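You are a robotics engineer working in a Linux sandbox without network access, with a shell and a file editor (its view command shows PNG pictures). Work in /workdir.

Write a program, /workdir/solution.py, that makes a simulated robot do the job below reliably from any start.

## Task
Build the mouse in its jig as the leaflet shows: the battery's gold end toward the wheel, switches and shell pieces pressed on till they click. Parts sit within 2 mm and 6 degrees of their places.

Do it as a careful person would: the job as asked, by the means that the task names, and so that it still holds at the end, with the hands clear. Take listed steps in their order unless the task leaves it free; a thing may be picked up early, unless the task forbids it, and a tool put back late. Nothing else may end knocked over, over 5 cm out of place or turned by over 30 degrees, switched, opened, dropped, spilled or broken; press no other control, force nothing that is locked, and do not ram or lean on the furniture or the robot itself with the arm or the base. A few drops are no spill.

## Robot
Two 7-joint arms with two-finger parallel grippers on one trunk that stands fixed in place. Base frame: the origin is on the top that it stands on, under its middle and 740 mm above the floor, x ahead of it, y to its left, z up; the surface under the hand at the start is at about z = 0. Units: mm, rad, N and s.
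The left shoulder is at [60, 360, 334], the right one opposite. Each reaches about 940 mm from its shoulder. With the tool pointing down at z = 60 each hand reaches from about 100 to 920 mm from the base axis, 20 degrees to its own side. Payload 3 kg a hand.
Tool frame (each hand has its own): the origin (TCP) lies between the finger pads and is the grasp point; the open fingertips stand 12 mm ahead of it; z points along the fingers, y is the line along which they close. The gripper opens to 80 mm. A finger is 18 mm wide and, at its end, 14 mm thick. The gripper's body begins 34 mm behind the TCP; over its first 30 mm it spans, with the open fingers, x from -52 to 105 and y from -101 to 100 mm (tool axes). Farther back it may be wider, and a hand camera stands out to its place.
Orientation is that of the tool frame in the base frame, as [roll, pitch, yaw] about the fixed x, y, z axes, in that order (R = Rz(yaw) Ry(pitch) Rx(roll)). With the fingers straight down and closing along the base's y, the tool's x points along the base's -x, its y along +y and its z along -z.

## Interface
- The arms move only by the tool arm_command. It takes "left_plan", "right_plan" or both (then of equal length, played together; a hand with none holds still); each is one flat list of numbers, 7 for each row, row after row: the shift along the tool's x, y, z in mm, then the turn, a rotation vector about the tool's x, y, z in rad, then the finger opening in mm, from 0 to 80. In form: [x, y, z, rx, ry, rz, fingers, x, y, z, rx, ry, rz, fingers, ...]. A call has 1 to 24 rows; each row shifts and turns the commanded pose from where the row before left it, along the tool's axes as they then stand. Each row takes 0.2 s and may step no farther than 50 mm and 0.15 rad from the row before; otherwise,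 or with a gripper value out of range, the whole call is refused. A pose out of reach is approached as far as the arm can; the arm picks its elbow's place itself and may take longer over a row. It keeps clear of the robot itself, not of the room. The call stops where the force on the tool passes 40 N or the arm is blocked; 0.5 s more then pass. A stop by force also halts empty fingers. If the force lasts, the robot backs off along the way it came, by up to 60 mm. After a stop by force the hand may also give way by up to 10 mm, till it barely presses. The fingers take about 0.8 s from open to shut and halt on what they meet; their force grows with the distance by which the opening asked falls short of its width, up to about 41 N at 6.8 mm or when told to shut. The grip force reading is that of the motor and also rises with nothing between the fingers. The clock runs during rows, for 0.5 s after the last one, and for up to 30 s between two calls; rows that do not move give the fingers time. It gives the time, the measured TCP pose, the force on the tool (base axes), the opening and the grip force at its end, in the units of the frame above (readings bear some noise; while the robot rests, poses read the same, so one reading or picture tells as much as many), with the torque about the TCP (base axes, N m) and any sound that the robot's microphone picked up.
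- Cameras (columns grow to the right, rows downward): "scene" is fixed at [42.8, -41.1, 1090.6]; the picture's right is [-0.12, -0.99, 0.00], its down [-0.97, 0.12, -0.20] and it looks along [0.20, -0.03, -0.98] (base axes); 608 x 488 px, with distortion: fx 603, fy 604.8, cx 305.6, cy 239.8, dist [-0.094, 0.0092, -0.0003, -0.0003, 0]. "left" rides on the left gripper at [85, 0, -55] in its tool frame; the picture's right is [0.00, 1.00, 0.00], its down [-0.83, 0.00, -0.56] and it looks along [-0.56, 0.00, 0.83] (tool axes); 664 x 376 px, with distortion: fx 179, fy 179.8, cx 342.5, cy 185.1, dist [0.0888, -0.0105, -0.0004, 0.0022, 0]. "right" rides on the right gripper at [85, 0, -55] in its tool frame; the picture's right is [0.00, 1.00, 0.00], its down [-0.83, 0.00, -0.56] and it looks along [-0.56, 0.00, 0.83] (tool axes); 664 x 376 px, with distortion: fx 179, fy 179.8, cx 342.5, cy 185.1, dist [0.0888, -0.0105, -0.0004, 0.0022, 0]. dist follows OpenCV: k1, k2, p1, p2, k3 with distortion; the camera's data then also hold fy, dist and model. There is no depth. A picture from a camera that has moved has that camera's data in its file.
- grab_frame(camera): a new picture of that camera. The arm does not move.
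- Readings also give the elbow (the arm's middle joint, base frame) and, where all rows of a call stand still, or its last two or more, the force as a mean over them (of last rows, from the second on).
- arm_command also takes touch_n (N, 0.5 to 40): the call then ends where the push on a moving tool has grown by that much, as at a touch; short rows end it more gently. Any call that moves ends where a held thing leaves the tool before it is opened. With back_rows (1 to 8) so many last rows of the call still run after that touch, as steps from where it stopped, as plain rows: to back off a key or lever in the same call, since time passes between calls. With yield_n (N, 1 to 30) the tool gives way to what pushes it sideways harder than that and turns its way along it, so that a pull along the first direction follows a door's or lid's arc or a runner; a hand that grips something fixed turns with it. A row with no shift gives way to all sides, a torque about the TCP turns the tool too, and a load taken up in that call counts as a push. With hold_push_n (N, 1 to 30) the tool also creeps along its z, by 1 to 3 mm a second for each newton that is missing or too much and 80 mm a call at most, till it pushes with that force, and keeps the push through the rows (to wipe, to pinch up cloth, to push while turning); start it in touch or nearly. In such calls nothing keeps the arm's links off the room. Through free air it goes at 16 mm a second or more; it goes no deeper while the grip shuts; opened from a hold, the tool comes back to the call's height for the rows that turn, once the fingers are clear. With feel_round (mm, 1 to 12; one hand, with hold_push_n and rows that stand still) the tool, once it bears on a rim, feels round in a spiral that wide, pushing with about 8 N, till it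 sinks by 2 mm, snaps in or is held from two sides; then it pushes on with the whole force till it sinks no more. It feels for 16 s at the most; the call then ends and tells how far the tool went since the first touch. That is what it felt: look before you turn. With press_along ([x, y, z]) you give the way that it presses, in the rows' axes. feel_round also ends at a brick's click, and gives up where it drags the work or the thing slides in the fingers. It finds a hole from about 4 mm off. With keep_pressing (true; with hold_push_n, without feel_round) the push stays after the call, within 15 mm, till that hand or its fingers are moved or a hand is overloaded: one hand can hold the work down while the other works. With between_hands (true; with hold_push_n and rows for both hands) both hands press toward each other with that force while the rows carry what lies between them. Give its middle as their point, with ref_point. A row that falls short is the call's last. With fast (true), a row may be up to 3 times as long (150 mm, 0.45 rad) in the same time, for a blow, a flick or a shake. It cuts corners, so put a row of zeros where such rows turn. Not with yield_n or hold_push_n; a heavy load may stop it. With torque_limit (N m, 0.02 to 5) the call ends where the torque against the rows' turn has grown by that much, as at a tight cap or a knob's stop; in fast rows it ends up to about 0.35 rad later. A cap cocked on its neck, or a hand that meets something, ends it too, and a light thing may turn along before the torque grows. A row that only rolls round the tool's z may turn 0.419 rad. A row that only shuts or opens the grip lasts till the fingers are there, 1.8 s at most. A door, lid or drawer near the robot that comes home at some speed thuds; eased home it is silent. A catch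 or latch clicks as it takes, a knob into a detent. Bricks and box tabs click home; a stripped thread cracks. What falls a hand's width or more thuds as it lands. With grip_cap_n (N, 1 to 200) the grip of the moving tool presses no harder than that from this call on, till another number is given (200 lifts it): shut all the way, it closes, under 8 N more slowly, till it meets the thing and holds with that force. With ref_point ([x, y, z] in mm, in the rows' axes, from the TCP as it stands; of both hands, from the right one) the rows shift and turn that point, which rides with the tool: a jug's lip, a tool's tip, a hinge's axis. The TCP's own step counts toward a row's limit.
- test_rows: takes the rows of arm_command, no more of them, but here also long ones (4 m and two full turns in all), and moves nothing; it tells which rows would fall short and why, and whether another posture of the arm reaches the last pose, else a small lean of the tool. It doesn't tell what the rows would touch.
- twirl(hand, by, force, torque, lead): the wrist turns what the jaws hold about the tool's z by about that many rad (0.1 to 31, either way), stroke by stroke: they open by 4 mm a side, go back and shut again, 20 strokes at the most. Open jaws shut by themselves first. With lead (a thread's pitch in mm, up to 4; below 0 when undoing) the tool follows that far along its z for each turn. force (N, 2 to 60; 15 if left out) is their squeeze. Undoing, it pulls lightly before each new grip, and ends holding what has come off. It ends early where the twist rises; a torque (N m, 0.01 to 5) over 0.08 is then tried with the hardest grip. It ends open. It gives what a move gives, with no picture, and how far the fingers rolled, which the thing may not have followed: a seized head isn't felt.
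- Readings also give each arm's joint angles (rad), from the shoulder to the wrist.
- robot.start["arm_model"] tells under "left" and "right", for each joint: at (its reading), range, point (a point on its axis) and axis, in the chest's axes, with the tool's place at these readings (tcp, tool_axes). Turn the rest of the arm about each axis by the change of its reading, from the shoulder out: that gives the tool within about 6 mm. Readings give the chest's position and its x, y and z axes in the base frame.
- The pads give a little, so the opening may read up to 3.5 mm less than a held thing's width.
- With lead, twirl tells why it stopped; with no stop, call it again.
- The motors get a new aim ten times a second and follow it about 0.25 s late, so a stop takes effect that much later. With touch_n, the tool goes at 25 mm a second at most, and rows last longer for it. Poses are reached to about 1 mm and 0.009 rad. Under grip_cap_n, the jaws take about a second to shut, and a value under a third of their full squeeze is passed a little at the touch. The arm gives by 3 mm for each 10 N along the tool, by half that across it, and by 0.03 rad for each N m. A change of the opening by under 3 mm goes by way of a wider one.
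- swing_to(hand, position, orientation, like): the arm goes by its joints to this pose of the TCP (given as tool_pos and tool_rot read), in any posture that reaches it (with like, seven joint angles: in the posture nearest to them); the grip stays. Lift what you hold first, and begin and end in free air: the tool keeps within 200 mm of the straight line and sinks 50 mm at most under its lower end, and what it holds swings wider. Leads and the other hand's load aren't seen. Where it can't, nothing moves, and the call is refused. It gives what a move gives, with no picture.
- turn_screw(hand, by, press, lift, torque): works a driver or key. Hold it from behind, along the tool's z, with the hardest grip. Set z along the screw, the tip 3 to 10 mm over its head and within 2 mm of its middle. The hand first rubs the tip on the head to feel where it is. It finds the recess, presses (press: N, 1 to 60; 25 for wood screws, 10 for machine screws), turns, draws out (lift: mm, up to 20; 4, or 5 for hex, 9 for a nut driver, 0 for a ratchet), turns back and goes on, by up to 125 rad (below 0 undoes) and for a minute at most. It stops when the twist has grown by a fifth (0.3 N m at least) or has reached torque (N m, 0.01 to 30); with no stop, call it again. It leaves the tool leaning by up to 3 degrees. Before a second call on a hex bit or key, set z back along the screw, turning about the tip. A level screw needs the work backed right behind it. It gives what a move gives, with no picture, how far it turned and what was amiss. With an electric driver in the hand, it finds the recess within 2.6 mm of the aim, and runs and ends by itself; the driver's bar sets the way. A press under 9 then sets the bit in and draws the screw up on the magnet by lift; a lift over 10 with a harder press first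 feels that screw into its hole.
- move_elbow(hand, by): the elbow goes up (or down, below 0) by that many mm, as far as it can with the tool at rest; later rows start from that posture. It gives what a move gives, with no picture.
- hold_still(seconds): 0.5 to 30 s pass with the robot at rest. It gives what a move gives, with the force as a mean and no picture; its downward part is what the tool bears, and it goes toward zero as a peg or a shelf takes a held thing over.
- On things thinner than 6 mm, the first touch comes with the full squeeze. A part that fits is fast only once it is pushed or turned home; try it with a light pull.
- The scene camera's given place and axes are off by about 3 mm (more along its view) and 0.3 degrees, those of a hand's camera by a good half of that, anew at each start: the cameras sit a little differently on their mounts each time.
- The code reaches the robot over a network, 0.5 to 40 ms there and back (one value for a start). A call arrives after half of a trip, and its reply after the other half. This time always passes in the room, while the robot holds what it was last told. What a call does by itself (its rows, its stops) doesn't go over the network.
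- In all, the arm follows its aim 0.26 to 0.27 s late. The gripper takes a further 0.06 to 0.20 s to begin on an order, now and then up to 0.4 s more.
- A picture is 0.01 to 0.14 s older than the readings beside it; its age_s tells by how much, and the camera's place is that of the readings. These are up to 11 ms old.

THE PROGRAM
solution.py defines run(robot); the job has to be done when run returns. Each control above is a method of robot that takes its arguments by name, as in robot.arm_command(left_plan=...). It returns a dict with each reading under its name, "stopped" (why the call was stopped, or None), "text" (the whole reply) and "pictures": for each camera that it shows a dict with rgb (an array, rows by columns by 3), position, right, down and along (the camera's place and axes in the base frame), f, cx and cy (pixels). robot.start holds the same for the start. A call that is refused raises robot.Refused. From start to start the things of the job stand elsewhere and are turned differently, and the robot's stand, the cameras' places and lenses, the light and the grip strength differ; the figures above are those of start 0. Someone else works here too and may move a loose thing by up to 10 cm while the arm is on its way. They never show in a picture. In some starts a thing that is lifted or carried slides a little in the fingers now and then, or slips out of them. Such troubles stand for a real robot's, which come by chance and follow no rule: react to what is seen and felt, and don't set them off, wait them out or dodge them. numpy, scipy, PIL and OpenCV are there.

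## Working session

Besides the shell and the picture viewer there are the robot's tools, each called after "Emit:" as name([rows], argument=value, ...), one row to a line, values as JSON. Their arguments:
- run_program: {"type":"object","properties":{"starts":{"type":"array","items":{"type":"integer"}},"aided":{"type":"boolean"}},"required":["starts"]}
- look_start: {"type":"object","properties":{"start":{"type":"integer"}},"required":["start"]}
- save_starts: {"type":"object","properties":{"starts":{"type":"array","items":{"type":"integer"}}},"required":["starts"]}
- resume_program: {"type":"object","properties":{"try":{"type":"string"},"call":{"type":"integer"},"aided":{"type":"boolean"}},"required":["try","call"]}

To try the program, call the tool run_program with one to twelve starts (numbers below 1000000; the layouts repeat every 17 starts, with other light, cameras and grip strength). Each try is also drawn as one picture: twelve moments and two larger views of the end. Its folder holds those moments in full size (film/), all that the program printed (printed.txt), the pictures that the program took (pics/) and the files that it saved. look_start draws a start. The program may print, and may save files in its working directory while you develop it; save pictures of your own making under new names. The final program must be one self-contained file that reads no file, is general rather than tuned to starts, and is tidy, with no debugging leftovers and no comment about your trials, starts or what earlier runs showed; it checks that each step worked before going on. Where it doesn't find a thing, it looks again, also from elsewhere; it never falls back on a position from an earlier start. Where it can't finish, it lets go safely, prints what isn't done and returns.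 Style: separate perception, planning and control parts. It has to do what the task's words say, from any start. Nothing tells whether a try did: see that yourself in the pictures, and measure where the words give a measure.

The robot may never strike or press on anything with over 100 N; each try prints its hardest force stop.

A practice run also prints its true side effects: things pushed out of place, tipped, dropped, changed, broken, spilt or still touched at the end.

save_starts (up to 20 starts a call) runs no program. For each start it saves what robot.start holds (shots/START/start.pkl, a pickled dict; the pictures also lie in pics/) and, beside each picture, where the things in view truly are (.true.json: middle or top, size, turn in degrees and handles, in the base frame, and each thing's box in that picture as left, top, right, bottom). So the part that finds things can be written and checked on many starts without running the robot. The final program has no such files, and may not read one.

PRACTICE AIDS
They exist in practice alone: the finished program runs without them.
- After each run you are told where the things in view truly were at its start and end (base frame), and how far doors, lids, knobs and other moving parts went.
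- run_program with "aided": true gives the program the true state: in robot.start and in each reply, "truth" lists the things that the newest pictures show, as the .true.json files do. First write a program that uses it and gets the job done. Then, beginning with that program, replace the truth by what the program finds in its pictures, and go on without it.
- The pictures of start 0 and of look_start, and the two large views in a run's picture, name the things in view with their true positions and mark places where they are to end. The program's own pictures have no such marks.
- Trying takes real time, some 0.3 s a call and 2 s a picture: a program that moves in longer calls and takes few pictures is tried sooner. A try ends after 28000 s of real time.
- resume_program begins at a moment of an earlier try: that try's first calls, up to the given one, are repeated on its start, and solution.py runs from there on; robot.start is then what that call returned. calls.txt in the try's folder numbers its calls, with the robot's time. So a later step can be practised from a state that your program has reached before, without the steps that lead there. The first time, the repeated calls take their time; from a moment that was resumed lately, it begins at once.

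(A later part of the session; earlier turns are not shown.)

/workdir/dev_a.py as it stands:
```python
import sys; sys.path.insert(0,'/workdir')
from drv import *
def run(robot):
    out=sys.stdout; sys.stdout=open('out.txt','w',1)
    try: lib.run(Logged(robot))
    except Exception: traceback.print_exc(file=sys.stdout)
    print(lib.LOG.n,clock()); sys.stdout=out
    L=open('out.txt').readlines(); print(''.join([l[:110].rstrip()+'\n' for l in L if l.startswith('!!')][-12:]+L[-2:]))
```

```bash
cd /workdir && cp dev_a.py solution.py && ls runs | tail -12 && for s in 1 2 5; do echo == $s; grep -E "^(knock|press) " runs/040_start$s/out.txt | cut -c1-230; done
```

```text
038_start93
038_start98
038_start99
039_start102
039_start110
039_start115
039_start130
039_start92
039_start94
040_start1
040_start2
040_start5
== 1
knock 294 0 1.5 [ 0.1 56.5 36.2] on 0 [(array([-0.1, 51. , 15. ]), -90.0, 0)]
press 299 l 10.5 54.6 7 slow [10.3 54.9] [10.4 54.4 39.2] on 0 1 1 snaps 1 [(array([-0.1, 51. , 15. ]), -90.0, 0)]
knock 304 0 1.5 [ 0.7 56.7 36.1] on 0 [(array([-0.1, 51. , 15. ]), -90.0, 0)]
press 309 l 0.0 55.4 7 back [-0.  54.9] [-0.1 55.1 44.5] on 0 0 0 snaps 0 [(array([-0.1, 51. , 15. ]), -90.0, 0)]
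press 314 l 10.5 55.4 4 back [11.1 55.9] [10.9 56.4 37.7] on 0 1 0 snaps 1 [(array([-0.1, 51. , 15. ]), -90.0, 0)]
press 319 l 10.5 54.6 4 slow [10.3 55. ] [10.7 54.7 39. ] on 0 1 1 snaps 1 [(array([-0.1, 51. , 15. ]), -90.0, 0)]
knock 326 -1 5 [-16.5  58.   36. ] on 1 [(array([ 1.9, 51. , 15. ]), -92.0, 0)]
press 331 l 10.5 55.4 7 back [10.9 55.4] [11.1 55.2 49. ] on 1 1 1 snaps 0 [(array([ 1.9, 51. , 15. ]), -92.0, 0)]
knock 336 -1 1.5 [-15.3  58.7  35.7] on 0 [(array([ 1.9, 52. , 15. ]), -91.0, 0)]
press 341 l 6.0 54.6 12 slow [ 6.  54.6] [ 6.2 55.  39.3] on 0 1 1 snaps 1 [(array([ 1.9, 52. , 15. ]), -92.0, 0)]
knock 346 -1 1.5 [-15.6  58.7  35.8] on 0 [(array([ 1.9, 52. , 15. ]), -91.0, 0)]
press 351 l 0.0 55.4 7 slow [-0.1 55.1] [ 1.1 55.8 39.3] on 0 1 1 snaps 1 [(array([ 1.9, 52. , 15. ]), -91.0, 0)]
knock 356 0 1.5 [-0.1 56.6 36.3] on 0 [(array([ 1.9, 51. , 15. ]), -92.0, 0)]
press 361 l 10.5 55.4 7 slow [10.9 55.5] [10.7 56.6 37.6] on 0 1 0 snaps 1 [(array([ 1.9, 51. , 15. ]), -92.0, 0)]
press 366 l 0.0 55.4 7 back [-0.4 54.8] [ 0.2 55.1 44.5] on 0 0 0 snaps 0 [(array([ 1.9, 51. , 15. ]), -92.0, 0)]
press 371 l 10.5 55.4 4 back [10.9 55.5] [10.4 55.2 44.6] on 0 0 0 snaps 0 [(array([ 0.9, 51. , 15. ]), -91.0, 0)]
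press 376 l 10.5 54.6 12 slow [11.  54.3] [11.  55.9 37.6] on 0 1 1 snaps 1 [(array([ 0.9, 51. , 15. ]), -91.0, 0)]
knock 385 -1 5 [-15.8  58.   36.2] on 1 [(array([ 1.9, 51. , 15. ]), -91.0, 0)]
press 390 r 6.0 55.4 7 fast [ 6.3 55.5] [ 5.7 55.6 37.3] on 1 0 0 snaps 0 [(array([ 1.9, 51. , 15. ]), -91.0, 0)]
press 395 r 6.0 54.6 7 slow [ 6.1 54.6] [ 5.9 54.7 39.3] on 0 1 1 snaps 1 [(array([ 0.9, 51. , 15. ]), -91.0, 0)]
knock 400 0 1.5 [ 0.5 56.7 36. ] on 0 [(array([ 0.9, 51. , 15. ]), -91.0, 0)]
press 405 r 10.5 54.6 7 slow [10.4 55.2] [10.2 54.6 39.2] on 0 1 1 snaps 1 [(array([ 0.9, 51. , 15. ]), -91.0, 0)]
knock 410 0 1.5 [ 0.3 58.4 36.1] on 0 [(array([ 0.9, 51. , 15. ]), -91.0, 0)]
press 415 r 6.0 55.4 12 slow [ 5.9 55.4] [ 5.2 55.9 37.1] on 0 1 0 snaps 1 [(array([ 0.9, 51. , 15. ]), -91.0, 0)]
press 420 r 6.0 55.4 12 fast [ 5.9 55.3] [ 5.7 55.8 37.1] on 0 1 1 snaps 1 [(array([ 1.9, 51. , 15. ]), -92.0, 0)]
knock 427 1 5 [16.4 57.7 36.4] on 1 [(array([-0.1, 51. , 15. ]), -90.0, 0)]
press 432 r 0.0 54.6 12 slow [-0.5 54.9] [-0.5 54.5 38.8] on 1 1 1 snaps 0 [(array([-0.1, 51. , 15. ]), -90.0, 0)]
knock 439 -1 5 [-16.5  58.3  36.3] on 1 [(array([ 1.9, 51. , 15. ]), -92.0, 0)]
press 444 r 6.0 54.6 12 slow [ 5.6 54.6] [ 5.3 55.4 38.7] on 1 1 1 snaps 0 [(array([ 0.9, 52. , 15. ]), -92.0, 0)]
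knock 449 -1 1.5 [-16.4  57.7  35.6] on 0 [(array([ 1.9, 52. , 15. ]), -93.0, 0)]
press 454 r 6.0 54.6 4 fast [ 6.  54.5] [ 6.  55.  39.4] on 0 1 1 snaps 1 [(array([ 1.9, 52. , 15. ]), -93.0, 0)]
knock 459 0 1.5 [ 0.2 56.3 36.3] on 0 [(array([ 1.9, 51. , 15. ]), -92.0, 0)]
press 464 r 6.0 54.6 4 fast [ 6.  54.7] [ 5.8 54.6 39.5] on 0 1 1 snaps 1 [(array([ 0.9, 51. , 15. ]), -91.0, 0)]
knock 469 0 1.5 [-0.3 57.8 35.8] on 0 [(array([ 0.9, 51. , 15. ]), -91.0, 0)]
press 474 r 6.0 55.4 7 back [ 6.5 55. ] [ 6.1 55.6 44.2] on 0 0 0 snaps 0 [(array([ 0.9, 51. , 15. ]), -91.0, 0)]
press 479 r 6.0 55.4 4 fast [ 5.8 55.2] [ 5.6 55.7 36.3] on 0 0 0 snaps 0 [(array([ 1.9, 51. , 15. ]), -92.0, 0)]
press 486 l 6.0 55.4 12 back [ 6.1 55. ] [ 6.4 54.9 44.6] on 0 0 0 snaps 0 [(array([ 1.9, 51. , 15. ]), -92.0, 0)]
press 491 l 0.0 54.6 4 fast [-0.5 55. ] [ 0.7 54.5 39.5] on 0 1 1 snaps 1 [(array([ 1.9, 51. , 15. ]), -92.0, 0)]
knock 496 -1 1.5 [-15.8  58.6  35.9] on 0 [(array([ 1.9, 51. , 15. ]), -90.0, 0)]
press 501 l 0.0 54.6 4 fast [ 0.3 54.9] [ 0.2 54.8 36.8] on 0 0 0 snaps 0 [(array([ 1.9, 51. , 15. ]), -92.0, 0)]
press 506 l 6.0 55.4 12 slow [ 6.1 55.5] [ 6.3 56.5 37.1] on 0 1 1 snaps 1 [(array([ 1.9, 51. , 15. ]), -92.0, 0)]
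knock 511 0 1.5 [-0.1 56.5 35.8] on 0 [(array([ 1.9, 51. , 15. ]), -92.0, 0)]
press 516 l 6.0 54.6 12 back [ 6.  54.7] [ 6.  54.6 44.3] on 0 1 1 snaps 1 [(array([ 1.9, 51. , 15. ]), -92.0, 0)]
knock 521 0 1.5 [ 0.3 56.4 35.9] on 0 [(array([ 1.9, 51. , 15. ]), -92.0, 0)]
press 526 l 10.5 54.6 7 fast [10.2 54.9] [10.7 55.2 39.2] on 0 1 1 snaps 1 [(array([ 1.9, 51. , 15. ]), -92.0, 0)]
knock 531 0 1.5 [-0.  56.1 36.1] on 0 [(array([ 1.9, 51. , 15. ]), -92.0, 0)]
press 536 l 0.0 54.6 12 back [ 0.5 54.7] [-0.2 53.6 48.4] on 0 1 1 snaps 1 [(array([ 1.9, 51. , 15. ]), -92.0, 0)]
knock 543 1 5 [16.1 58.4 36. ] on 1 [(array([-2.1, 52. , 15. ]), -88.0, 0)]
press 548 l 6.0 55.4 12 back [ 5.7 55.6] [ 5.8 55.4 49. ] on 1 1 1 snaps 0 [(array([-2.1, 52. , 15. ]), -88.0, 0)]
knock 553 -1 1.5 [-16.4  57.8  35.8] on 0 [(array([ 0.9, 52. , 15. ]), -90.0, 0)]
press 558 l 6.0 55.4 7 slow [ 5.8 55.8] [ 6.2 55.8 39.6] on 0 1 1 snaps 1 [(array([ 0.9, 52. , 15. ]), -90.0, 0)]
knock 563 0 1.5 [ 0.2 58.4 36.5] on 0 [(array([ 0.9, 51. , 15. ]), -90.0, 0)]
press 568 l 10.5 54.6 12 fast [10.6 54.6] [10.8 55.2 39. ] on 0 1 1 snaps 1 [(array([ 0.9, 51. , 15. ]), -90.0, 0)]
knock 573 -1 1.5 [-16.5  57.5  35.9] on 0 [(array([ 0.9, 51. , 15. ]), -90.0, 0)]
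press 578 l 6.0 54.6 4 back [ 5.8 54.8] [ 5.9 54.9 48.7] on 0 1 1 snaps 1 [(array([ 0.9, 51. , 15. ]), -90.0, 0)]
knock 585 1 1.5 [16.4 58.4 36.1] on 0 [(array([-2.1, 52. , 15. ]), -88.0, 0)]
press 590 r 10.5 54.6 7 back [10.6 54.8] [10.7 53.9 48.1] on 0 1 1 snaps 1 [(array([-2.1, 52. , 15. ]), -88.0, 0)]
knock 597 1 5 [16.2 58.2 36.2] on 1 [(array([-2.1, 52. , 15. ]), -88.0, 0)]
press 602 r 0.0 55.4 4 back [ 0.4 55.4] [ 0.5 55.4 48.9] on 1 1 1 snaps 0 [(array([-2.1, 52. , 15. ]), -88.0, 0)]
knock 609 1 5 [16.4 57.8 36. ] on 1 [(array([-2.1, 52. , 15. ]), -88.0, 0)]
press 614 r 10.5 54.6 7 slow [10.5 54.9] [10.3 55.  39.3] on 1 1 1 snaps 0 [(array([-2.1, 52. , 15. ]), -88.0, 0)]
knock 621 1 5 [16.3 58.3 36.3] on 1 [(array([-2.1, 52. , 15. ]), -88.0, 0)]
press 626 r 6.0 55.4 4 slow [ 5.9 55.3] [ 5.7 55.8 39.1] on 1 1 1 snaps 0 [(array([-2.1, 52. , 15. ]), -88.0, 0)]
knock 631 0 1.5 [ 0.1 58.1 36.3] on 0 [(array([-2.1, 51. , 15. ]), -89.0, 0)]
press 636 r 0.0 54.6 4 back [-0.5 54.4] [-0.1 54.4 48.7] on 0 1 1 snaps 1 [(array([-2.1, 51. , 15. ]), -89.0, 0)]
knock 641 0 1.5 [-0.4 55.8 36.4] on 0 [(array([-2.1, 51. , 15. ]), -89.0, 0)]
press 646 r 0.0 55.4 4 fast [-0.2 55.5] [-0.1 55.6 36.1] on 0 0 0 snaps 0 [(array([-2.1, 51. , 15. ]), -89.0, 0)]
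press 651 r 0.0 54.6 7 back [ 0.2 54.4] [ 0.4 54.3 48.9] on 0 1 1 snaps 1 [(array([-2.1, 51. , 15. ]), -89.0, 0)]
knock 656 1 1.5 [16.  57.8 36. ] on 0 [(array([-2.1, 51. , 15. ]), -89.0, 0)]
press 661 r 6.0 55.4 4 fast [ 6.6 55.3] [ 5.8 56.  36.9] on 0 0 0 snaps 0 [(array([-2.1, 51. , 15. ]), -89.0, 0)]
press 666 r 0.0 55.4 7 back [ 0.1 55.5] [ 0.4 55.4 44.7] on 0 0 0 snaps 0 [(array([-2.1, 51. , 15. ]), -88.0, 0)]
press 671 r 10.5 54.6 12 back [10.3 54.6] [10.3 54.8 44.4] on 0 1 1 snaps 1 [(array([-2.1, 51. , 15. ]), -88.0, 0)]
knock 677 0 3 [ 0.4 56.7 35.8] on 0 [(array([-2.1, 51. , 15. ]), -88.0, 0)]
press 682 r 0.0 54.6 7 fast [ 0.4 54.6] [-0.3 55.  39.2] on 0 1 1 snaps 1 [(array([-2.1, 51. , 15. ]), -88.0, 0)]
== 2
knock 343 1 5 [16.6 58.2 35.6] on 1 [(array([-0.1, 51.1, 15. ]), -89.0, 0)]
press 348 l 6.0 55.4 4 slow [ 5.9 55.7] [ 6.4 55.9 39.4] on 1 1 1 snaps 0 [(array([-0.1, 51.1, 15. ]), -89.0, 0)]
knock 355 0 5 [-0.5 57.7 36.4] on 1 [(array([-1.1, 51.1, 15. ]), -90.0, 0)]
press 360 l 0.0 55.4 4 slow [-0.4 55.3] [ 0.1 55.5 37.7] on 1 0 0 snaps 0 [(array([-1.1, 51.1, 15. ]), -90.0, 0)]
press 365 l 10.5 55.4 12 slow [10.  55.7] [ 9.6 56.2 37.5] on 0 1 1 snaps 1 [(array([ 0.9, 51.1, 15. ]), -91.0, 0)]
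knock 370 -1 1.5 [-17.4  58.2  35.4] on 0 [(array([ 0.9, 51.1, 15. ]), -91.0, 0)]
press 375 l 6.0 54.6 12 back [ 6.5 54.5] [ 5.6 55.7 44. ] on 0 1 1 snaps 1 [(array([ 1.9, 51.1, 15. ]), -91.0, 0)]
knock 382 1 5 [15.4 57.6 36.5] on 1 [(array([-1.1, 51.1, 15. ]), -89.0, 0)]
press 387 l 6.0 54.6 4 slow [ 6.2 54.7] [ 6.3 53.9 39.3] on 1 1 1 snaps 0 [(array([-1.1, 51.1, 15. ]), -89.0, 0)]
knock 392 0 1.5 [-0.2 58.7 36.5] on 0 [(array([-1.1, 51.1, 15. ]), -90.0, 0)]
press 397 l 0.0 54.6 4 fast [ 0.  54.3] [ 0.7 55.6 39.5] on 0 1 1 snaps 1 [(array([-1.1, 51.1, 15. ]), -90.0, 0)]
knock 404 1 5 [15.4 57.7 36.2] on 1 [(array([-1.1, 51.1, 15. ]), -90.0, 0)]
press 409 l 10.5 55.4 7 slow [10.3 55.7] [10.4 55.3 39.3] on 1 1 1 snaps 0 [(array([-1.1, 51.1, 15. ]), -90.0, 0)]
knock 414 0 1.5 [ 0.5 59.  36.2] on 0 [(array([-1.1, 51.1, 15. ]), -90.0, 0)]
press 419 l 10.5 54.6 4 back [10.4 54.8] [10.4 55.  48.4] on 0 1 1 snaps 1 [(array([-1.1, 51.1, 15. ]), -90.0, 0)]
knock 424 -1 1.5 [-14.8  58.3  36.5] on 0 [(array([ 1.9, 52.1, 15. ]), -92.0, 0)]
press 429 l 0.0 55.4 12 slow [ 0.1 55.1] [ 1.5 55.8 39.3] on 0 1 1 snaps 1 [(array([ 1.9, 51.1, 15. ]), -92.0, 0)]
knock 434 -1 1.5 [-16.2  58.1  35.9] on 0 [(array([ 1.9, 52.1, 15. ]), -91.0, 0)]
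press 439 l 6.0 55.4 12 slow [ 6.2 55.9] [ 6.  55.7 39.2] on 0 1 1 snaps 1 [(array([ 1.9, 52.1, 15. ]), -91.0, 0)]
knock 444 -1 1.5 [-17.1  58.8  35.9] on 0 [(array([ 1.9, 52.1, 15. ]), -92.0, 0)]
press 449 l 6.0 55.4 4 slow [ 6.4 56. ] [ 6.  55.4 39.4] on 0 1 1 snaps 1 [(array([ 1.9, 52.1, 15. ]), -92.0, 0)]
knock 458 1 5 [16. 58. 35.] on 1 [(array([-1.1, 52.1, 15. ]), -90.0, 0)]
press 463 r 10.5 55.4 7 back [10.5 55.3] [10.6 55.1 48.6] on 1 1 1 snaps 0 [(array([-1.1, 52.1, 15. ]), -90.0, 0)]
knock 470 1 5 [15.7 57.3 35.6] on 1 [(array([-1.1, 52.1, 15. ]), -90.0, 0)]
press 475 r 0.0 55.4 7 fast [-0.1 55.6] [ 0.  55.7 39.6] on 1 1 1 snaps 0 [(array([-1.1, 52.1, 15. ]), -90.0, 0)]
knock 481 0 3 [ 0.2 57.5 36.7] on 0 [(array([-1.1, 51.1, 15. ]), -90.0, 0)]
press 486 r 6.0 55.4 7 back [ 5.9 55.3] [ 6.3 55.3 48.2] on 0 1 1 snaps 1 [(array([-1.1, 51.1, 15. ]), -90.0, 0)]
knock 492 0 3 [-0.3 56.3 36.4] on 0 [(array([-1.1, 51.1, 15. ]), -90.0, 0)]
press 497 r 6.0 54.6 4 back [ 5.9 54.7] [ 6.2 56.  49.5] on 0 1 1 snaps 1 [(array([-1.1, 51.1, 15. ]), -90.0, 0)]
knock 504 1 5 [15.6 58.5 36.5] on 1 [(array([-1.1, 51.1, 15. ]), -90.0, 0)]
press 509 r 0.0 55.4 4 back [-0.5 55.4] [ 0.9 55.3 49.4] on 1 1 1 snaps 0 [(array([-1.1, 51.1, 15. ]), -90.0, 0)]
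knock 514 -1 1.5 [-15.4  58.2  36.1] on 0 [(array([ 1.9, 52.1, 15. ]), -91.0, 0)]
press 519 r 10.5 54.6 12 slow [10.6 53.9] [10.6 55.  39. ] on 0 1 0 snaps 1 [(array([ 1.9, 51.1, 15. ]), -91.0, 0)]
press 524 r 6.0 54.6 7 slow [ 5.3 54.9] [ 6.  55.3 39.3] on 0 1 1 snaps 1 [(array([ 1.9, 51.1, 15. ]), -91.0, 0)]
knock 529 -1 1.5 [-16.1  57.7  36.1] on 0 [(array([ 1.9, 51.1, 15. ]), -91.0, 0)]
press 534 r 6.0 55.4 4 fast [ 6.1 55.4] [ 6.3 56.5 37.6] on 0 1 1 snaps 1 [(array([ 1.9, 51.1, 15. ]), -92.0, 0)]
knock 541 -1 5 [-17.7  57.6  36. ] on 1 [(array([ 1.9, 51.1, 15. ]), -92.0, 0)]
press 546 r 10.5 55.4 4 fast [10.5 55.1] [10.1 55.6 37.8] on 1 1 0 snaps 0 [(array([ 1.9, 51.1, 15. ]), -92.0, 0)]
press 551 r 6.0 55.4 4 back [ 5.5 56. ] [ 7.4 54.4 47.9] on 0 1 1 snaps 1 [(array([ 1.9, 51.1, 15. ]), -92.0, 0)]
knock 556 0 1.5 [-0.8 56.1 36.4] on 0 [(array([ 1.9, 51.1, 15. ]), -92.0, 0)]
press 561 r 6.0 54.6 7 fast [ 5.7 54.6] [ 5.9 55.7 39.4] on 0 1 1 snaps 1 [(array([ 1.9, 51.1, 15. ]), -92.0, 0)]
knock 570 1 5 [15.7 57.7 36. ] on 1 [(array([-1.1, 51.1, 15. ]), -90.0, 0)]
press 575 l 10.5 54.6 4 fast [10.1 54.7] [10.9 53.9 39.4] on 1 1 1 snaps 0 [(array([-1.1, 51.1, 15. ]), -90.0, 0)]
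knock 580 0 1.5 [ 0.7 56.9 37. ] on 0 [(array([-1.1, 51.1, 15. ]), -90.0, 0)]
press 585 l 6.0 54.6 4 back [ 5.6 54.6] [ 6.2 54.4 48.7] on 0 1 1 snaps 1 [(array([-1.1, 51.1, 15. ]), -90.0, 0)]
knock 590 0 1.5 [-0.1 59.5 36.2] on 0 [(array([-1.1, 51.1, 15. ]), -90.0, 0)]
press 595 l 10.5 54.6 4 fast [10.9 54.6] [10.9 54.3 39.2] on 0 1 1 snaps 1 [(array([-1.1, 51.1, 15. ]), -90.0, 0)]
knock 602 1 5 [15.9 58.7 36.1] on 1 [(array([-1.1, 51.1, 15. ]), -90.0, 0)]
press 607 l 6.0 54.6 7 slow [ 6.1 54.8] [ 5.6 54.9 39.3] on 1 1 1 snaps 0 [(array([-1.1, 51.1, 15. ]), -91.0, 0)]
knock 613 0 3 [-0.8 56.3 36.2] on 0 [(array([-1.1, 51.1, 15. ]), -90.0, 0)]
press 618 l 10.5 55.4 12 back [10.1 55.9] [10.2 55.5 44.8] on 0 1 1 snaps 1 [(array([-1.1, 51.1, 15. ]), -90.0, 0)]
knock 623 -1 1.5 [-17.3  58.4  36.1] on 0 [(array([ 1.9, 51.1, 15. ]), -92.0, 0)]
press 628 l 6.0 54.6 4 fast [ 5.5 54.5] [ 5.9 54.2 39.3] on 0 1 1 snaps 1 [(array([ 1.9, 51.1, 15. ]), -92.0, 0)]
knock 635 1 5 [15.4 57.7 36.2] on 1 [(array([-1.1, 52.1, 15. ]), -89.0, 0)]
press 640 l 10.5 54.6 12 slow [10.6 55. ] [10.5 54.8 38.7] on 1 1 0 snaps 0 [(array([-1.1, 51.1, 15. ]), -89.0, 0)]
press 645 l 0.0 54.6 12 slow [-0.4 54.9] [ 0.5 54.7 39.4] on 0 1 1 snaps 1 [(array([-1.1, 51.1, 15. ]), -89.0, 0)]
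knock 652 1 5 [15.9 57.7 36.1] on 1 [(array([-1.1, 51.1, 15. ]), -89.0, 0)]
press 657 l 10.5 55.4 4 fast [10.6 55.6] [11.2 55.4 39.1] on 1 0 0 snaps 0 [(array([-1.1, 52.1, 15. ]), -90.0, 0)]
press 662 l 10.5 55.4 12 back [10.8 55.5] [10.8 55.1 39.2] on 0 1 1 snaps 1 [(array([-1.1, 51.1, 15. ]), -90.0, 0)]
knock 667 -1 1.5 [-16.1  56.9  35.3] on 0 [(array([ 0.9, 51.1, 15. ]), -91.0, 0)]
press 672 l 6.0 54.6 12 fast [ 6.4 54.5] [ 7.  55.8 38.9] on 0 1 1 snaps 1 [(array([ 0.9, 51.1, 15. ]), -91.0, 0)]
knock 680 0 3 [-0.5 57.2 35.9] on 0 [(array([ 0.9, 51.1, 15. ]), -91.0, 0)]
press 685 r 10.5 55.4 12 back [10.7 55.4] [11. 55. 45.] on 0 1 1 snaps 1 [(array([ 1.9, 51.1, 15. ]), -91.0, 0)]
knock 690 -1 1.5 [-15.6  57.4  35.7] on 0 [(array([ 0.9, 51.1, 15. ]), -91.0, 0)]
press 695 r 0.0 55.4 12 back [ 0.3 55.8] [-0.3 55.2 44.4] on 0 0 0 snaps 0 [(array([ 1.9, 51.1, 15. ]), -91.0, 0)]
press 700 r 0.0 55.4 12 slow [ 0.1 55.3] [-0.3 56.4 39.2] on 0 1 1 snaps 1 [(array([ 1.9, 51.1, 15. ]), -91.0, 0)]
knock 705 -1 1.5 [-17.2  58.3  36.8] on 0 [(array([ 1.9, 52.1, 15. ]), -92.0, 0)]
press 710 r 10.5 55.4 4 slow [10.1 55.3] [11.4 54.3 39.3] on 0 1 1 snaps 1 [(array([ 1.9, 51.1, 15. ]), -92.0, 0)]
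knock 715 0 1.5 [-0.  57.8 35.8] on 0 [(array([ 1.9, 51.1, 15. ]), -92.0, 0)]
press 720 r 10.5 54.6 7 back [10.4 55. ] [11.9 54.4 48.9] on 0 1 1 snaps 1 [(array([ 1.9, 51.1, 15. ]), -92.0, 0)]
knock 727 0 5 [-0.1 57.8 36.2] on 1 [(array([ 1.9, 51.1, 15. ]), -92.0, 0)]
press 732 r 0.0 54.6 4 slow [-0.2 54.5] [-0.5 54.7 39.2] on 1 1 1 snaps 0 [(array([ 1.9, 51.1, 15. ]), -92.0, 0)]
knock 737 -1 1.5 [-15.7  57.5  36.1] on 0 [(array([ 1.9, 51.1, 15. ]), -92.0, 0)]
press 742 r 10.5 55.4 12 slow [10.8 55.2] [ 9.9 55.6 39.2] on 0 1 1 snaps 1 [(array([ 1.9, 51.1, 15. ]), -92.0, 0)]
knock 747 0 1.5 [ 0.6 59.3 36. ] on 0 [(array([ 1.9, 51.1, 15. ]), -92.0, 0)]
press 752 r 6.0 54.6 4 fast [ 5.3 55. ] [ 6.2 55.1 39.2] on 0 1 1 snaps 1 [(array([ 1.9, 51.1, 15. ]), -92.0, 0)]
knock 757 0 1.5 [ 0.4 56.4 36. ] on 0 [(array([ 1.9, 51.1, 15. ]), -92.0, 0)]
press 762 r 6.0 55.4 7 fast [ 5.8 55.5] [ 5.2 56.  37.6] on 0 1 0 snaps 1 [(array([ 1.9, 51.1, 15. ]), -92.0, 0)]
press 767 r 0.0 54.6 12 back [ 0.1 54.8] [ 0.  55.2 39.3] on 0 0 0 snaps 0 [(array([ 1.9, 51.1, 15. ]), -92.0, 0)]
press 772 r 6.0 55.4 7 fast [ 6.  55.6] [ 6.2 56.1 39.3] on 0 1 1 snaps 1 [(array([ 1.9, 51.1, 15. ]), -92.0, 0)]
== 5
knock 243 1 5 [16.5 58.4 36. ] on 1 [(array([-1., 52., 15.]), -90.0, 0)]
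press 248 l 0.0 54.6 7 slow [ 0.2 53.9] [ 0.7 55.4 39.3] on 1 1 1 snaps 0 [(array([-1., 52., 15.]), -90.0, 0)]
knock 255 1 5 [16.1 58.4 35.7] on 1 [(array([-1., 51., 15.]), -89.0, 0)]
press 260 l 6.0 54.6 7 fast [ 6.1 54.8] [ 6.2 54.8 39.4] on 1 1 1 snaps 0 [(array([-1., 52., 15.]), -89.0, 0)]
knock 265 0 1.5 [ 0.3 57.  36. ] on 0 [(array([-1., 51., 15.]), -89.0, 0)]
press 270 l 10.5 55.4 7 fast [10.6 55.2] [10.3 55.6 39.3] on 0 1 1 snaps 1 [(array([-1., 51., 15.]), -89.0, 0)]
knock 277 1 5 [15.9 57.6 36.6] on 1 [(array([-2., 51., 15.]), -88.0, 0)]
press 282 l 6.0 54.6 4 slow [ 6.1 54.2] [ 6.2 54.8 39.3] on 1 1 1 snaps 0 [(array([-2., 51., 15.]), -88.0, 0)]
knock 289 1 5 [15.7 57.5 36.6] on 1 [(array([-2., 51., 15.]), -88.0, 0)]
press 294 l 0.0 55.4 4 back [ 0.4 55.2] [ 0.8 54.6 49.3] on 1 1 1 snaps 0 [(array([-2., 51., 15.]), -88.0, 0)]
knock 301 -1 5 [-16.4  57.3  36.3] on 0 [(array([ 1., 51., 15.]), -89.0, 0)]
press 306 l 0.0 55.4 4 slow [-0.1 55.1] [-0.1 55.3 39.3] on 0 1 1 snaps 1 [(array([-0., 51., 15.]), -90.0, 0)]
knock 311 0 1.5 [-0.2 57.1 36.1] on 0 [(array([-0., 51., 15.]), -90.0, 0)]
press 316 l 10.5 55.4 4 slow [11.3 55.3] [10.2 56.5 37.4] on 0 1 1 snaps 1 [(array([-0., 51., 15.]), -90.0, 0)]
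knock 321 -1 1.5 [-16.9  58.4  36. ] on 0 [(array([ 1., 51., 15.]), -90.0, 0)]
press 326 l 6.0 54.6 12 slow [ 5.7 54.4] [ 6.1 55.  38.8] on 0 1 1 snaps 1 [(array([ 1., 51., 15.]), -91.0, 0)]
knock 333 1 5 [16.3 58.  36.1] on 1 [(array([-1., 52., 15.]), -89.0, 0)]
press 338 l 10.5 55.4 12 slow [10.2 55.8] [11.2 54.8 38.2] on 1 1 1 snaps 0 [(array([-1., 51., 15.]), -89.0, 0)]
knock 343 -1 1.5 [-15.8  58.   35.8] on 0 [(array([ 1., 52., 15.]), -90.0, 0)]
press 348 l 6.0 55.4 12 slow [ 6.2 55.3] [ 7.4 55.7 39.1] on 0 1 1 snaps 1 [(array([ 1., 52., 15.]), -90.0, 0)]
knock 355 1 5 [15.9 58.6 35.8] on 1 [(array([-1., 52., 15.]), -88.0, 0)]
press 360 l 10.5 54.6 12 slow [10.8 54.9] [10.9 54.4 38.7] on 1 1 1 snaps 0 [(array([-1., 52., 15.]), -88.0, 0)]
knock 367 0 1.5 [-0.2 56.3 36.1] on 0 [(array([-1., 51., 15.]), -89.0, 0)]
press 372 r 10.5 54.6 4 fast [10.2 54.6] [ 9.9 54.7 39.3] on 0 1 1 snaps 1 [(array([-1., 51., 15.]), -89.0, 0)]
knock 377 -1 1.5 [-15.9  58.6  36.2] on 0 [(array([ 2., 52., 15.]), -93.0, 0)]
press 382 r 0.0 55.4 12 fast [ 0.2 55.5] [-0.5 55.8 39.4] on 0 1 1 snaps 1 [(array([ 2., 52., 15.]), -92.0, 0)]
knock 387 -1 1.5 [-15.5  57.9  36.3] on 0 [(array([ 2., 52., 15.]), -92.0, 0)]
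press 392 r 6.0 54.6 12 back [ 6.4 54.4] [ 5.8 54.7 44.9] on 0 1 1 snaps 1 [(array([ 1., 52., 15.]), -92.0, 0)]
knock 397 -1 1.5 [-15.8  57.4  35.4] on 0 [(array([ 2., 52., 15.]), -93.0, 0)]
press 402 r 6.0 55.4 4 back [ 5.9 55.4] [ 6.  55.4 49. ] on 0 1 1 snaps 1 [(array([ 2., 52., 15.]), -93.0, 0)]
knock 407 -1 1.5 [-16.5  58.5  35.7] on 0 [(array([ 2., 52., 15.]), -93.0, 0)]
press 412 r 10.5 55.4 12 back [10.4 54.9] [10.2 55.3 44.3] on 0 1 1 snaps 1 [(array([ 2., 52., 15.]), -93.0, 0)]
knock 417 1 1.5 [17.6 58.  36.1] on 0 [(array([ 1., 53., 15.]), -91.0, 0)]
press 422 r 6.0 54.6 7 fast [ 6.4 54.8] [ 6.  54.8 39.5] on 0 1 1 snaps 1 [(array([ 1., 52., 15.]), -91.0, 0)]
knock 427 1 1.5 [17.  58.1 35.8] on 0 [(array([-0., 53., 15.]), -91.0, 0)]
press 432 r 0.0 54.6 4 back [ 0.3 54.5] [ 0.1 54.5 48.6] on 0 1 1 snaps 1 [(array([-0., 52., 15.]), -91.0, 0)]
knock 437 0 1.5 [ 0.1 59.4 36.5] on 0 [(array([-0., 52., 15.]), -91.0, 0)]
press 442 r 0.0 55.4 4 slow [-0.7 55.8] [ 0.1 56.  39.5] on 0 1 1 snaps 1 [(array([-0., 52., 15.]), -91.0, 0)]
knock 448 0 3 [ 1.6 56.9 36.6] on 0 [(array([-0., 51., 15.]), -90.0, 0)]
press 453 r 10.5 54.6 4 slow [10.2 54.6] [10.2 55.1 39.3] on 0 1 1 snaps 1 [(array([-0., 51., 15.]), -90.0, 0)]
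knock 460 -1 5 [-16.6  58.7  35.9] on 1 [(array([ 2., 51., 15.]), -92.0, 0)]
press 465 r 6.0 54.6 4 fast [ 6.2 54.9] [ 6.  55.  39.4] on 1 1 1 snaps 0 [(array([ 2., 51., 15.]), -92.0, 0)]
knock 470 0 1.5 [-0.3 56.7 35.7] on 0 [(array([ 2., 51., 15.]), -92.0, 0)]
press 475 r 0.0 55.4 12 back [ 0.1 55.4] [-0.5 54.9 44.2] on 0 1 1 snaps 1 [(array([ 1., 51., 15.]), -91.0, 0)]
knock 484 1 5 [15.8 57.3 36.5] on 1 [(array([-1., 51., 15.]), -89.0, 0)]
press 489 l 6.0 55.4 4 back [ 6.3 54.9] [ 5.5 54.9 48.7] on 1 1 1 snaps 0 [(array([-1., 51., 15.]), -89.0, 0)]
knock 496 1 5 [15.4 58.3 36. ] on 1 [(array([-2., 52., 15.]), -88.0, 0)]
press 501 l 6.0 55.4 4 slow [ 6.  55.6] [ 6.1 55.5 39.2] on 1 1 1 snaps 0 [(array([-2., 52., 15.]), -88.0, 0)]
knock 508 1 5 [16.2 58.6 36.1] on 1 [(array([-2., 52., 15.]), -88.0, 0)]
press 513 l 6.0 55.4 7 slow [ 6.2 55.6] [ 6.5 55.6 39.3] on 1 1 1 snaps 0 [(array([-1., 52., 15.]), -88.0, 0)]
knock 520 1 5 [16.1 57.9 35.6] on 1 [(array([-2., 52., 15.]), -88.0, 0)]
press 525 l 0.0 54.6 7 back [ 0.1 54.9] [ 0.5 54.6 48.8] on 1 1 1 snaps 0 [(array([-1., 52., 15.]), -88.0, 0)]
knock 530 -1 1.5 [-15.8  58.4  36.5] on 0 [(array([ 1., 53., 15.]), -89.0, 0)]
press 535 l 10.5 55.4 7 fast [10.1 55.8] [10.5 55.4 39.2] on 0 1 1 snaps 1 [(array([ 1., 52., 15.]), -90.0, 0)]
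knock 540 0 1.5 [ 0.4 56.3 36.2] on 0 [(array([ 1., 51., 15.]), -90.0, 0)]
press 545 l 10.5 54.6 4 slow [10.2 54.5] [10.4 54.8 39.4] on 0 1 1 snaps 1 [(array([ 1., 51., 15.]), -90.0, 0)]
knock 550 -1 1.5 [-16.5  58.7  36.1] on 0 [(array([ 1., 51., 15.]), -91.0, 0)]
press 555 l 6.0 55.4 7 fast [ 5.9 55.4] [ 6.4 55.1 39.3] on 0 1 1 snaps 1 [(array([ 2., 51., 15.]), -91.0, 0)]
knock 560 0 1.5 [-0.1 57.1 35.9] on 0 [(array([ 2., 51., 15.]), -91.0, 0)]
press 565 l 0.0 55.4 4 back [-0.3 55.3] [-0.3 55.6 44.7] on 0 0 0 snaps 0 [(array([ 2., 51., 15.]), -91.0, 0)]
press 570 l 0.0 55.4 4 back [-0.2 55.2] [ 0. 56. 48.] on 0 1 1 snaps 1 [(array([ 2., 51., 15.]), -91.0, 0)]
knock 575 0 1.5 [-0.3 56.6 36.4] on 0 [(array([ 2., 51., 15.]), -91.0, 0)]
press 580 l 6.0 55.4 7 fast [ 6.2 54.9] [ 6.9 56.5 37.7] on 0 1 0 snaps 1 [(array([ 1., 51., 15.]), -92.0, 0)]
press 585 l 0.0 54.6 12 fast [-0.1 54.4] [ 0.9 55.5 39.1] on 0 1 1 snaps 1 [(array([ 1., 51., 15.]), -92.0, 0)]
knock 592 0 1.5 [-0.2 56.3 36.2] on 0 [(array([ 1., 51., 15.]), -91.0, 0)]
press 597 r 0.0 54.6 4 back [ 0.4 54.7] [ 0.7 54.7 48.5] on 0 1 1 snaps 1 [(array([ 1., 51., 15.]), -91.0, 0)]
knock 604 1 5 [17.  58.1 36.4] on 0 [(array([-0., 51., 15.]), -91.0, 0)]
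press 609 r 6.0 55.4 12 slow [ 5.8 55.1] [ 5.8 56.1 37.6] on 0 1 0 snaps 1 [(array([-0., 51., 15.]), -90.0, 0)]
press 614 r 10.5 54.6 4 slow [10.5 54.8] [10.  54.5 39.2] on 0 1 1 snaps 1 [(array([-0., 51., 15.]), -90.0, 0)]
knock 619 0 1.5 [-0.3 57.2 36.3] on 0 [(array([-0., 51., 15.]), -90.0, 0)]
press 624 r 10.5 55.4 7 fast [10.4 55.7] [10.1 55.9 37.1] on 0 1 1 snaps 1 [(array([ 1., 51., 15.]), -91.0, 0)]
knock 631 1 5 [16.  58.5 35.7] on 1 [(array([-1., 51., 15.]), -89.0, 0)]
press 636 r 6.0 55.4 7 fast [ 6.2 55.6] [ 6.1 56.4 38.2] on 1 1 1 snaps 0 [(array([-1., 51., 15.]), -89.0, 0)]
knock 641 -1 1.5 [-16.3  57.7  35.7] on 0 [(array([ 1., 51., 15.]), -92.0, 0)]
press 646 r 6.0 55.4 7 fast [ 6.  55.9] [ 5.9 55.4 39.1] on 0 1 1 snaps 1 [(array([ 1., 51., 15.]), -92.0, 0)]
knock 651 -1 1.5 [-15.7  57.9  35.7] on 0 [(array([ 1., 51., 15.]), -91.0, 0)]
press 656 r 0.0 54.6 7 fast [-0.4 54.6] [-0.1 54.9 39.4] on 0 1 1 snaps 1 [(array([ 1., 51., 15.]), -91.0, 0)]
knock 661 0 1.5 [-0.  57.8 36.1] on 0 [(array([ 1., 51., 15.]), -91.0, 0)]
press 666 r 6.0 55.4 4 back [ 6.1 55.1] [ 5.6 56.1 37.2] on 0 1 1 snaps 1 [(array([ 2., 51., 15.]), -91.0, 0)]
knock 673 1 5 [16.5 58.1 35.7] on 1 [(array([-1., 51., 15.]), -90.0, 0)]
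press 678 r 6.0 54.6 4 back [ 6.  54.4] [ 5.9 54.  50.3] on 1 0 0 snaps 0 [(array([-1., 51., 15.]), -90.0, 0)]
press 683 r 10.5 55.4 7 back [10.8 55.7] [11.4 55.9 48.6] on 0 1 1 snaps 1 [(array([-1., 51., 15.]), -90.0, 0)]
knock 688 -1 1.5 [-16.9  57.5  35.1] on 0 [(array([ 2., 52., 15.]), -91.0, 0)]
press 693 r 0.0 55.4 4 slow [ 0.4 55.2] [-0.6 55.7 39.4] on 0 1 1 snaps 1 [(array([ 2., 52., 15.]), -91.0, 0)]
```

```bash
cd /workdir && cat dev_d.py && cat dev_a.py && wc -l src/*
```

```text
import sys; sys.path.insert(0,'/workdir')
from drv import *
def job(robot):
    b=Builder(robot); b.persist(b.scout.find_board,3)
    b.bench.loose=[Find(WHEEL,b.bench.jig@WHEEL_STAND)]; b.scout.survey()
    for i in (1,4,9): b.persist(functools.partial(b.fit,STEPS[i]),5)
    rnd=np.random.default_rng(int(time.time()*1000)%9999); B=b.bench.base
    def state(arm):
        arm.shot(); return true_of(b,NOSE)
    def go(arm,x,y,z):
        T=[B@pose(turn(Z*a)@DOWN,(x,y,z)) for a in(np.pi/2,-np.pi/2)]
        a=cheapest(b.planner.approaches(arm,[way_to_seat(t) for t in T],[0,0])); arm.other.park()
        if separation(arm.pose,a.path[0])[0]>60 or separation(arm.pose,a.path[0])[1]>.1: arm.follow(a,1)
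        arm.opening=0.; return a.path[-1]
    for trial in range(44):
        arm=b.arms[trial//11%2]; on=b.ear.snaps-b.ear.pops
        if on>0:
            side=rnd.choice([-1,1,0]); t=go(arm,side*23,58 if side else 64,36); arm.travel(shifted(t,16*Z),rest=4); arm.glide(t)
            for f in (1.5,3,5):
                arm.move(shifted(t,B[:3,:3]@(-side*7,0,0) if side else B[:3,:3]@(0,-7.5,0)),step=.4,touch_n=f)
                if b.ear.snaps==b.ear.pops: break
            p=apply(inverse(B),arm.pose[:3,3]).round(1); arm.travel(t,shifted(t,50*Z))
            print('knock',lib.LOG.n,side,f,p,'on',b.ear.snaps-b.ear.pops,state(arm))
        on=b.ear.snaps-b.ear.pops
        x=rnd.choice([0,6,10.5]); y=rnd.choice([55.4,54.6]); f=rnd.choice([4,7,12]); mode=rnd.choice(['slow','back','fast'])
        t=go(arm,x,y,39.1); arm.travel(shifted(t,16*Z),rest=3); arm.glide(shifted(t,6*Z)); s0=dict(vars(b.ear)); p0=apply(inverse(B),arm.pose[:3,3]).round(1)
        if mode=='back':
            rows=arm.rows([shifted(t,-5*Z)],.85)+[[0,0,-10,0,0,0,0]]
            arm.call('arm_command',**{arm.side+'_plan':[float(v) for r in rows for v in r]},touch_n=float(f),back_rows=1); arm.aim=arm.pose
        else: arm.move(shifted(t,-5*Z),step=.85,touch_n=float(f))
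        s1=dict(vars(b.ear)); p=apply(inverse(B),arm.pose[:3,3]).round(1)
        if mode=='slow': arm.travel(*(shifted(arm.aim,h*Z) for h in (1,3,6,12,20,50)))
        else: arm.travel(shifted(arm.aim,40*Z))
        print('press',lib.LOG.n,arm.side[0],x,y,f,mode,p0[:2],p,'on',on,s1['snaps']-s1['pops'],b.ear.snaps-b.ear.pops,'snaps',b.ear.snaps-s0['snaps'],state(arm))
def run(robot):
    out=sys.stdout; sys.stdout=open('out.txt','w',1)
    try: job(Logged(robot))
    except Exception: traceback.print_exc(file=sys.stdout)
    print(lib.LOG.n,clock()); sys.stdout=out
import sys; sys.path.insert(0,'/workdir')
from drv import *
def run(robot):
    out=sys.stdout; sys.stdout=open('out.txt','w',1)
    try: lib.run(Logged(robot))
    except Exception: traceback.print_exc(file=sys.stdout)
    print(lib.LOG.n,clock()); sys.stdout=out
    L=open('out.txt').readlines(); print(''.join([l[:110].rstrip()+'\n' for l in L if l.startswith('!!')][-12:]+L[-2:]))
    97 src/00_head.py
    84 src/10_mesh.py
   223 src/15_parts.py
    33 src/17_hand.py
   246 src/20_view.py
    74 src/22_calib.py
   227 src/24_fit.py
   205 src/26_survey.py
   199 src/40_kin.py
   239 src/42_grasp.py
   439 src/44_plan.py
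   179 src/60_arm.py
   224 src/61_scout.py
   327 src/62_builder.py
  2796 total
```

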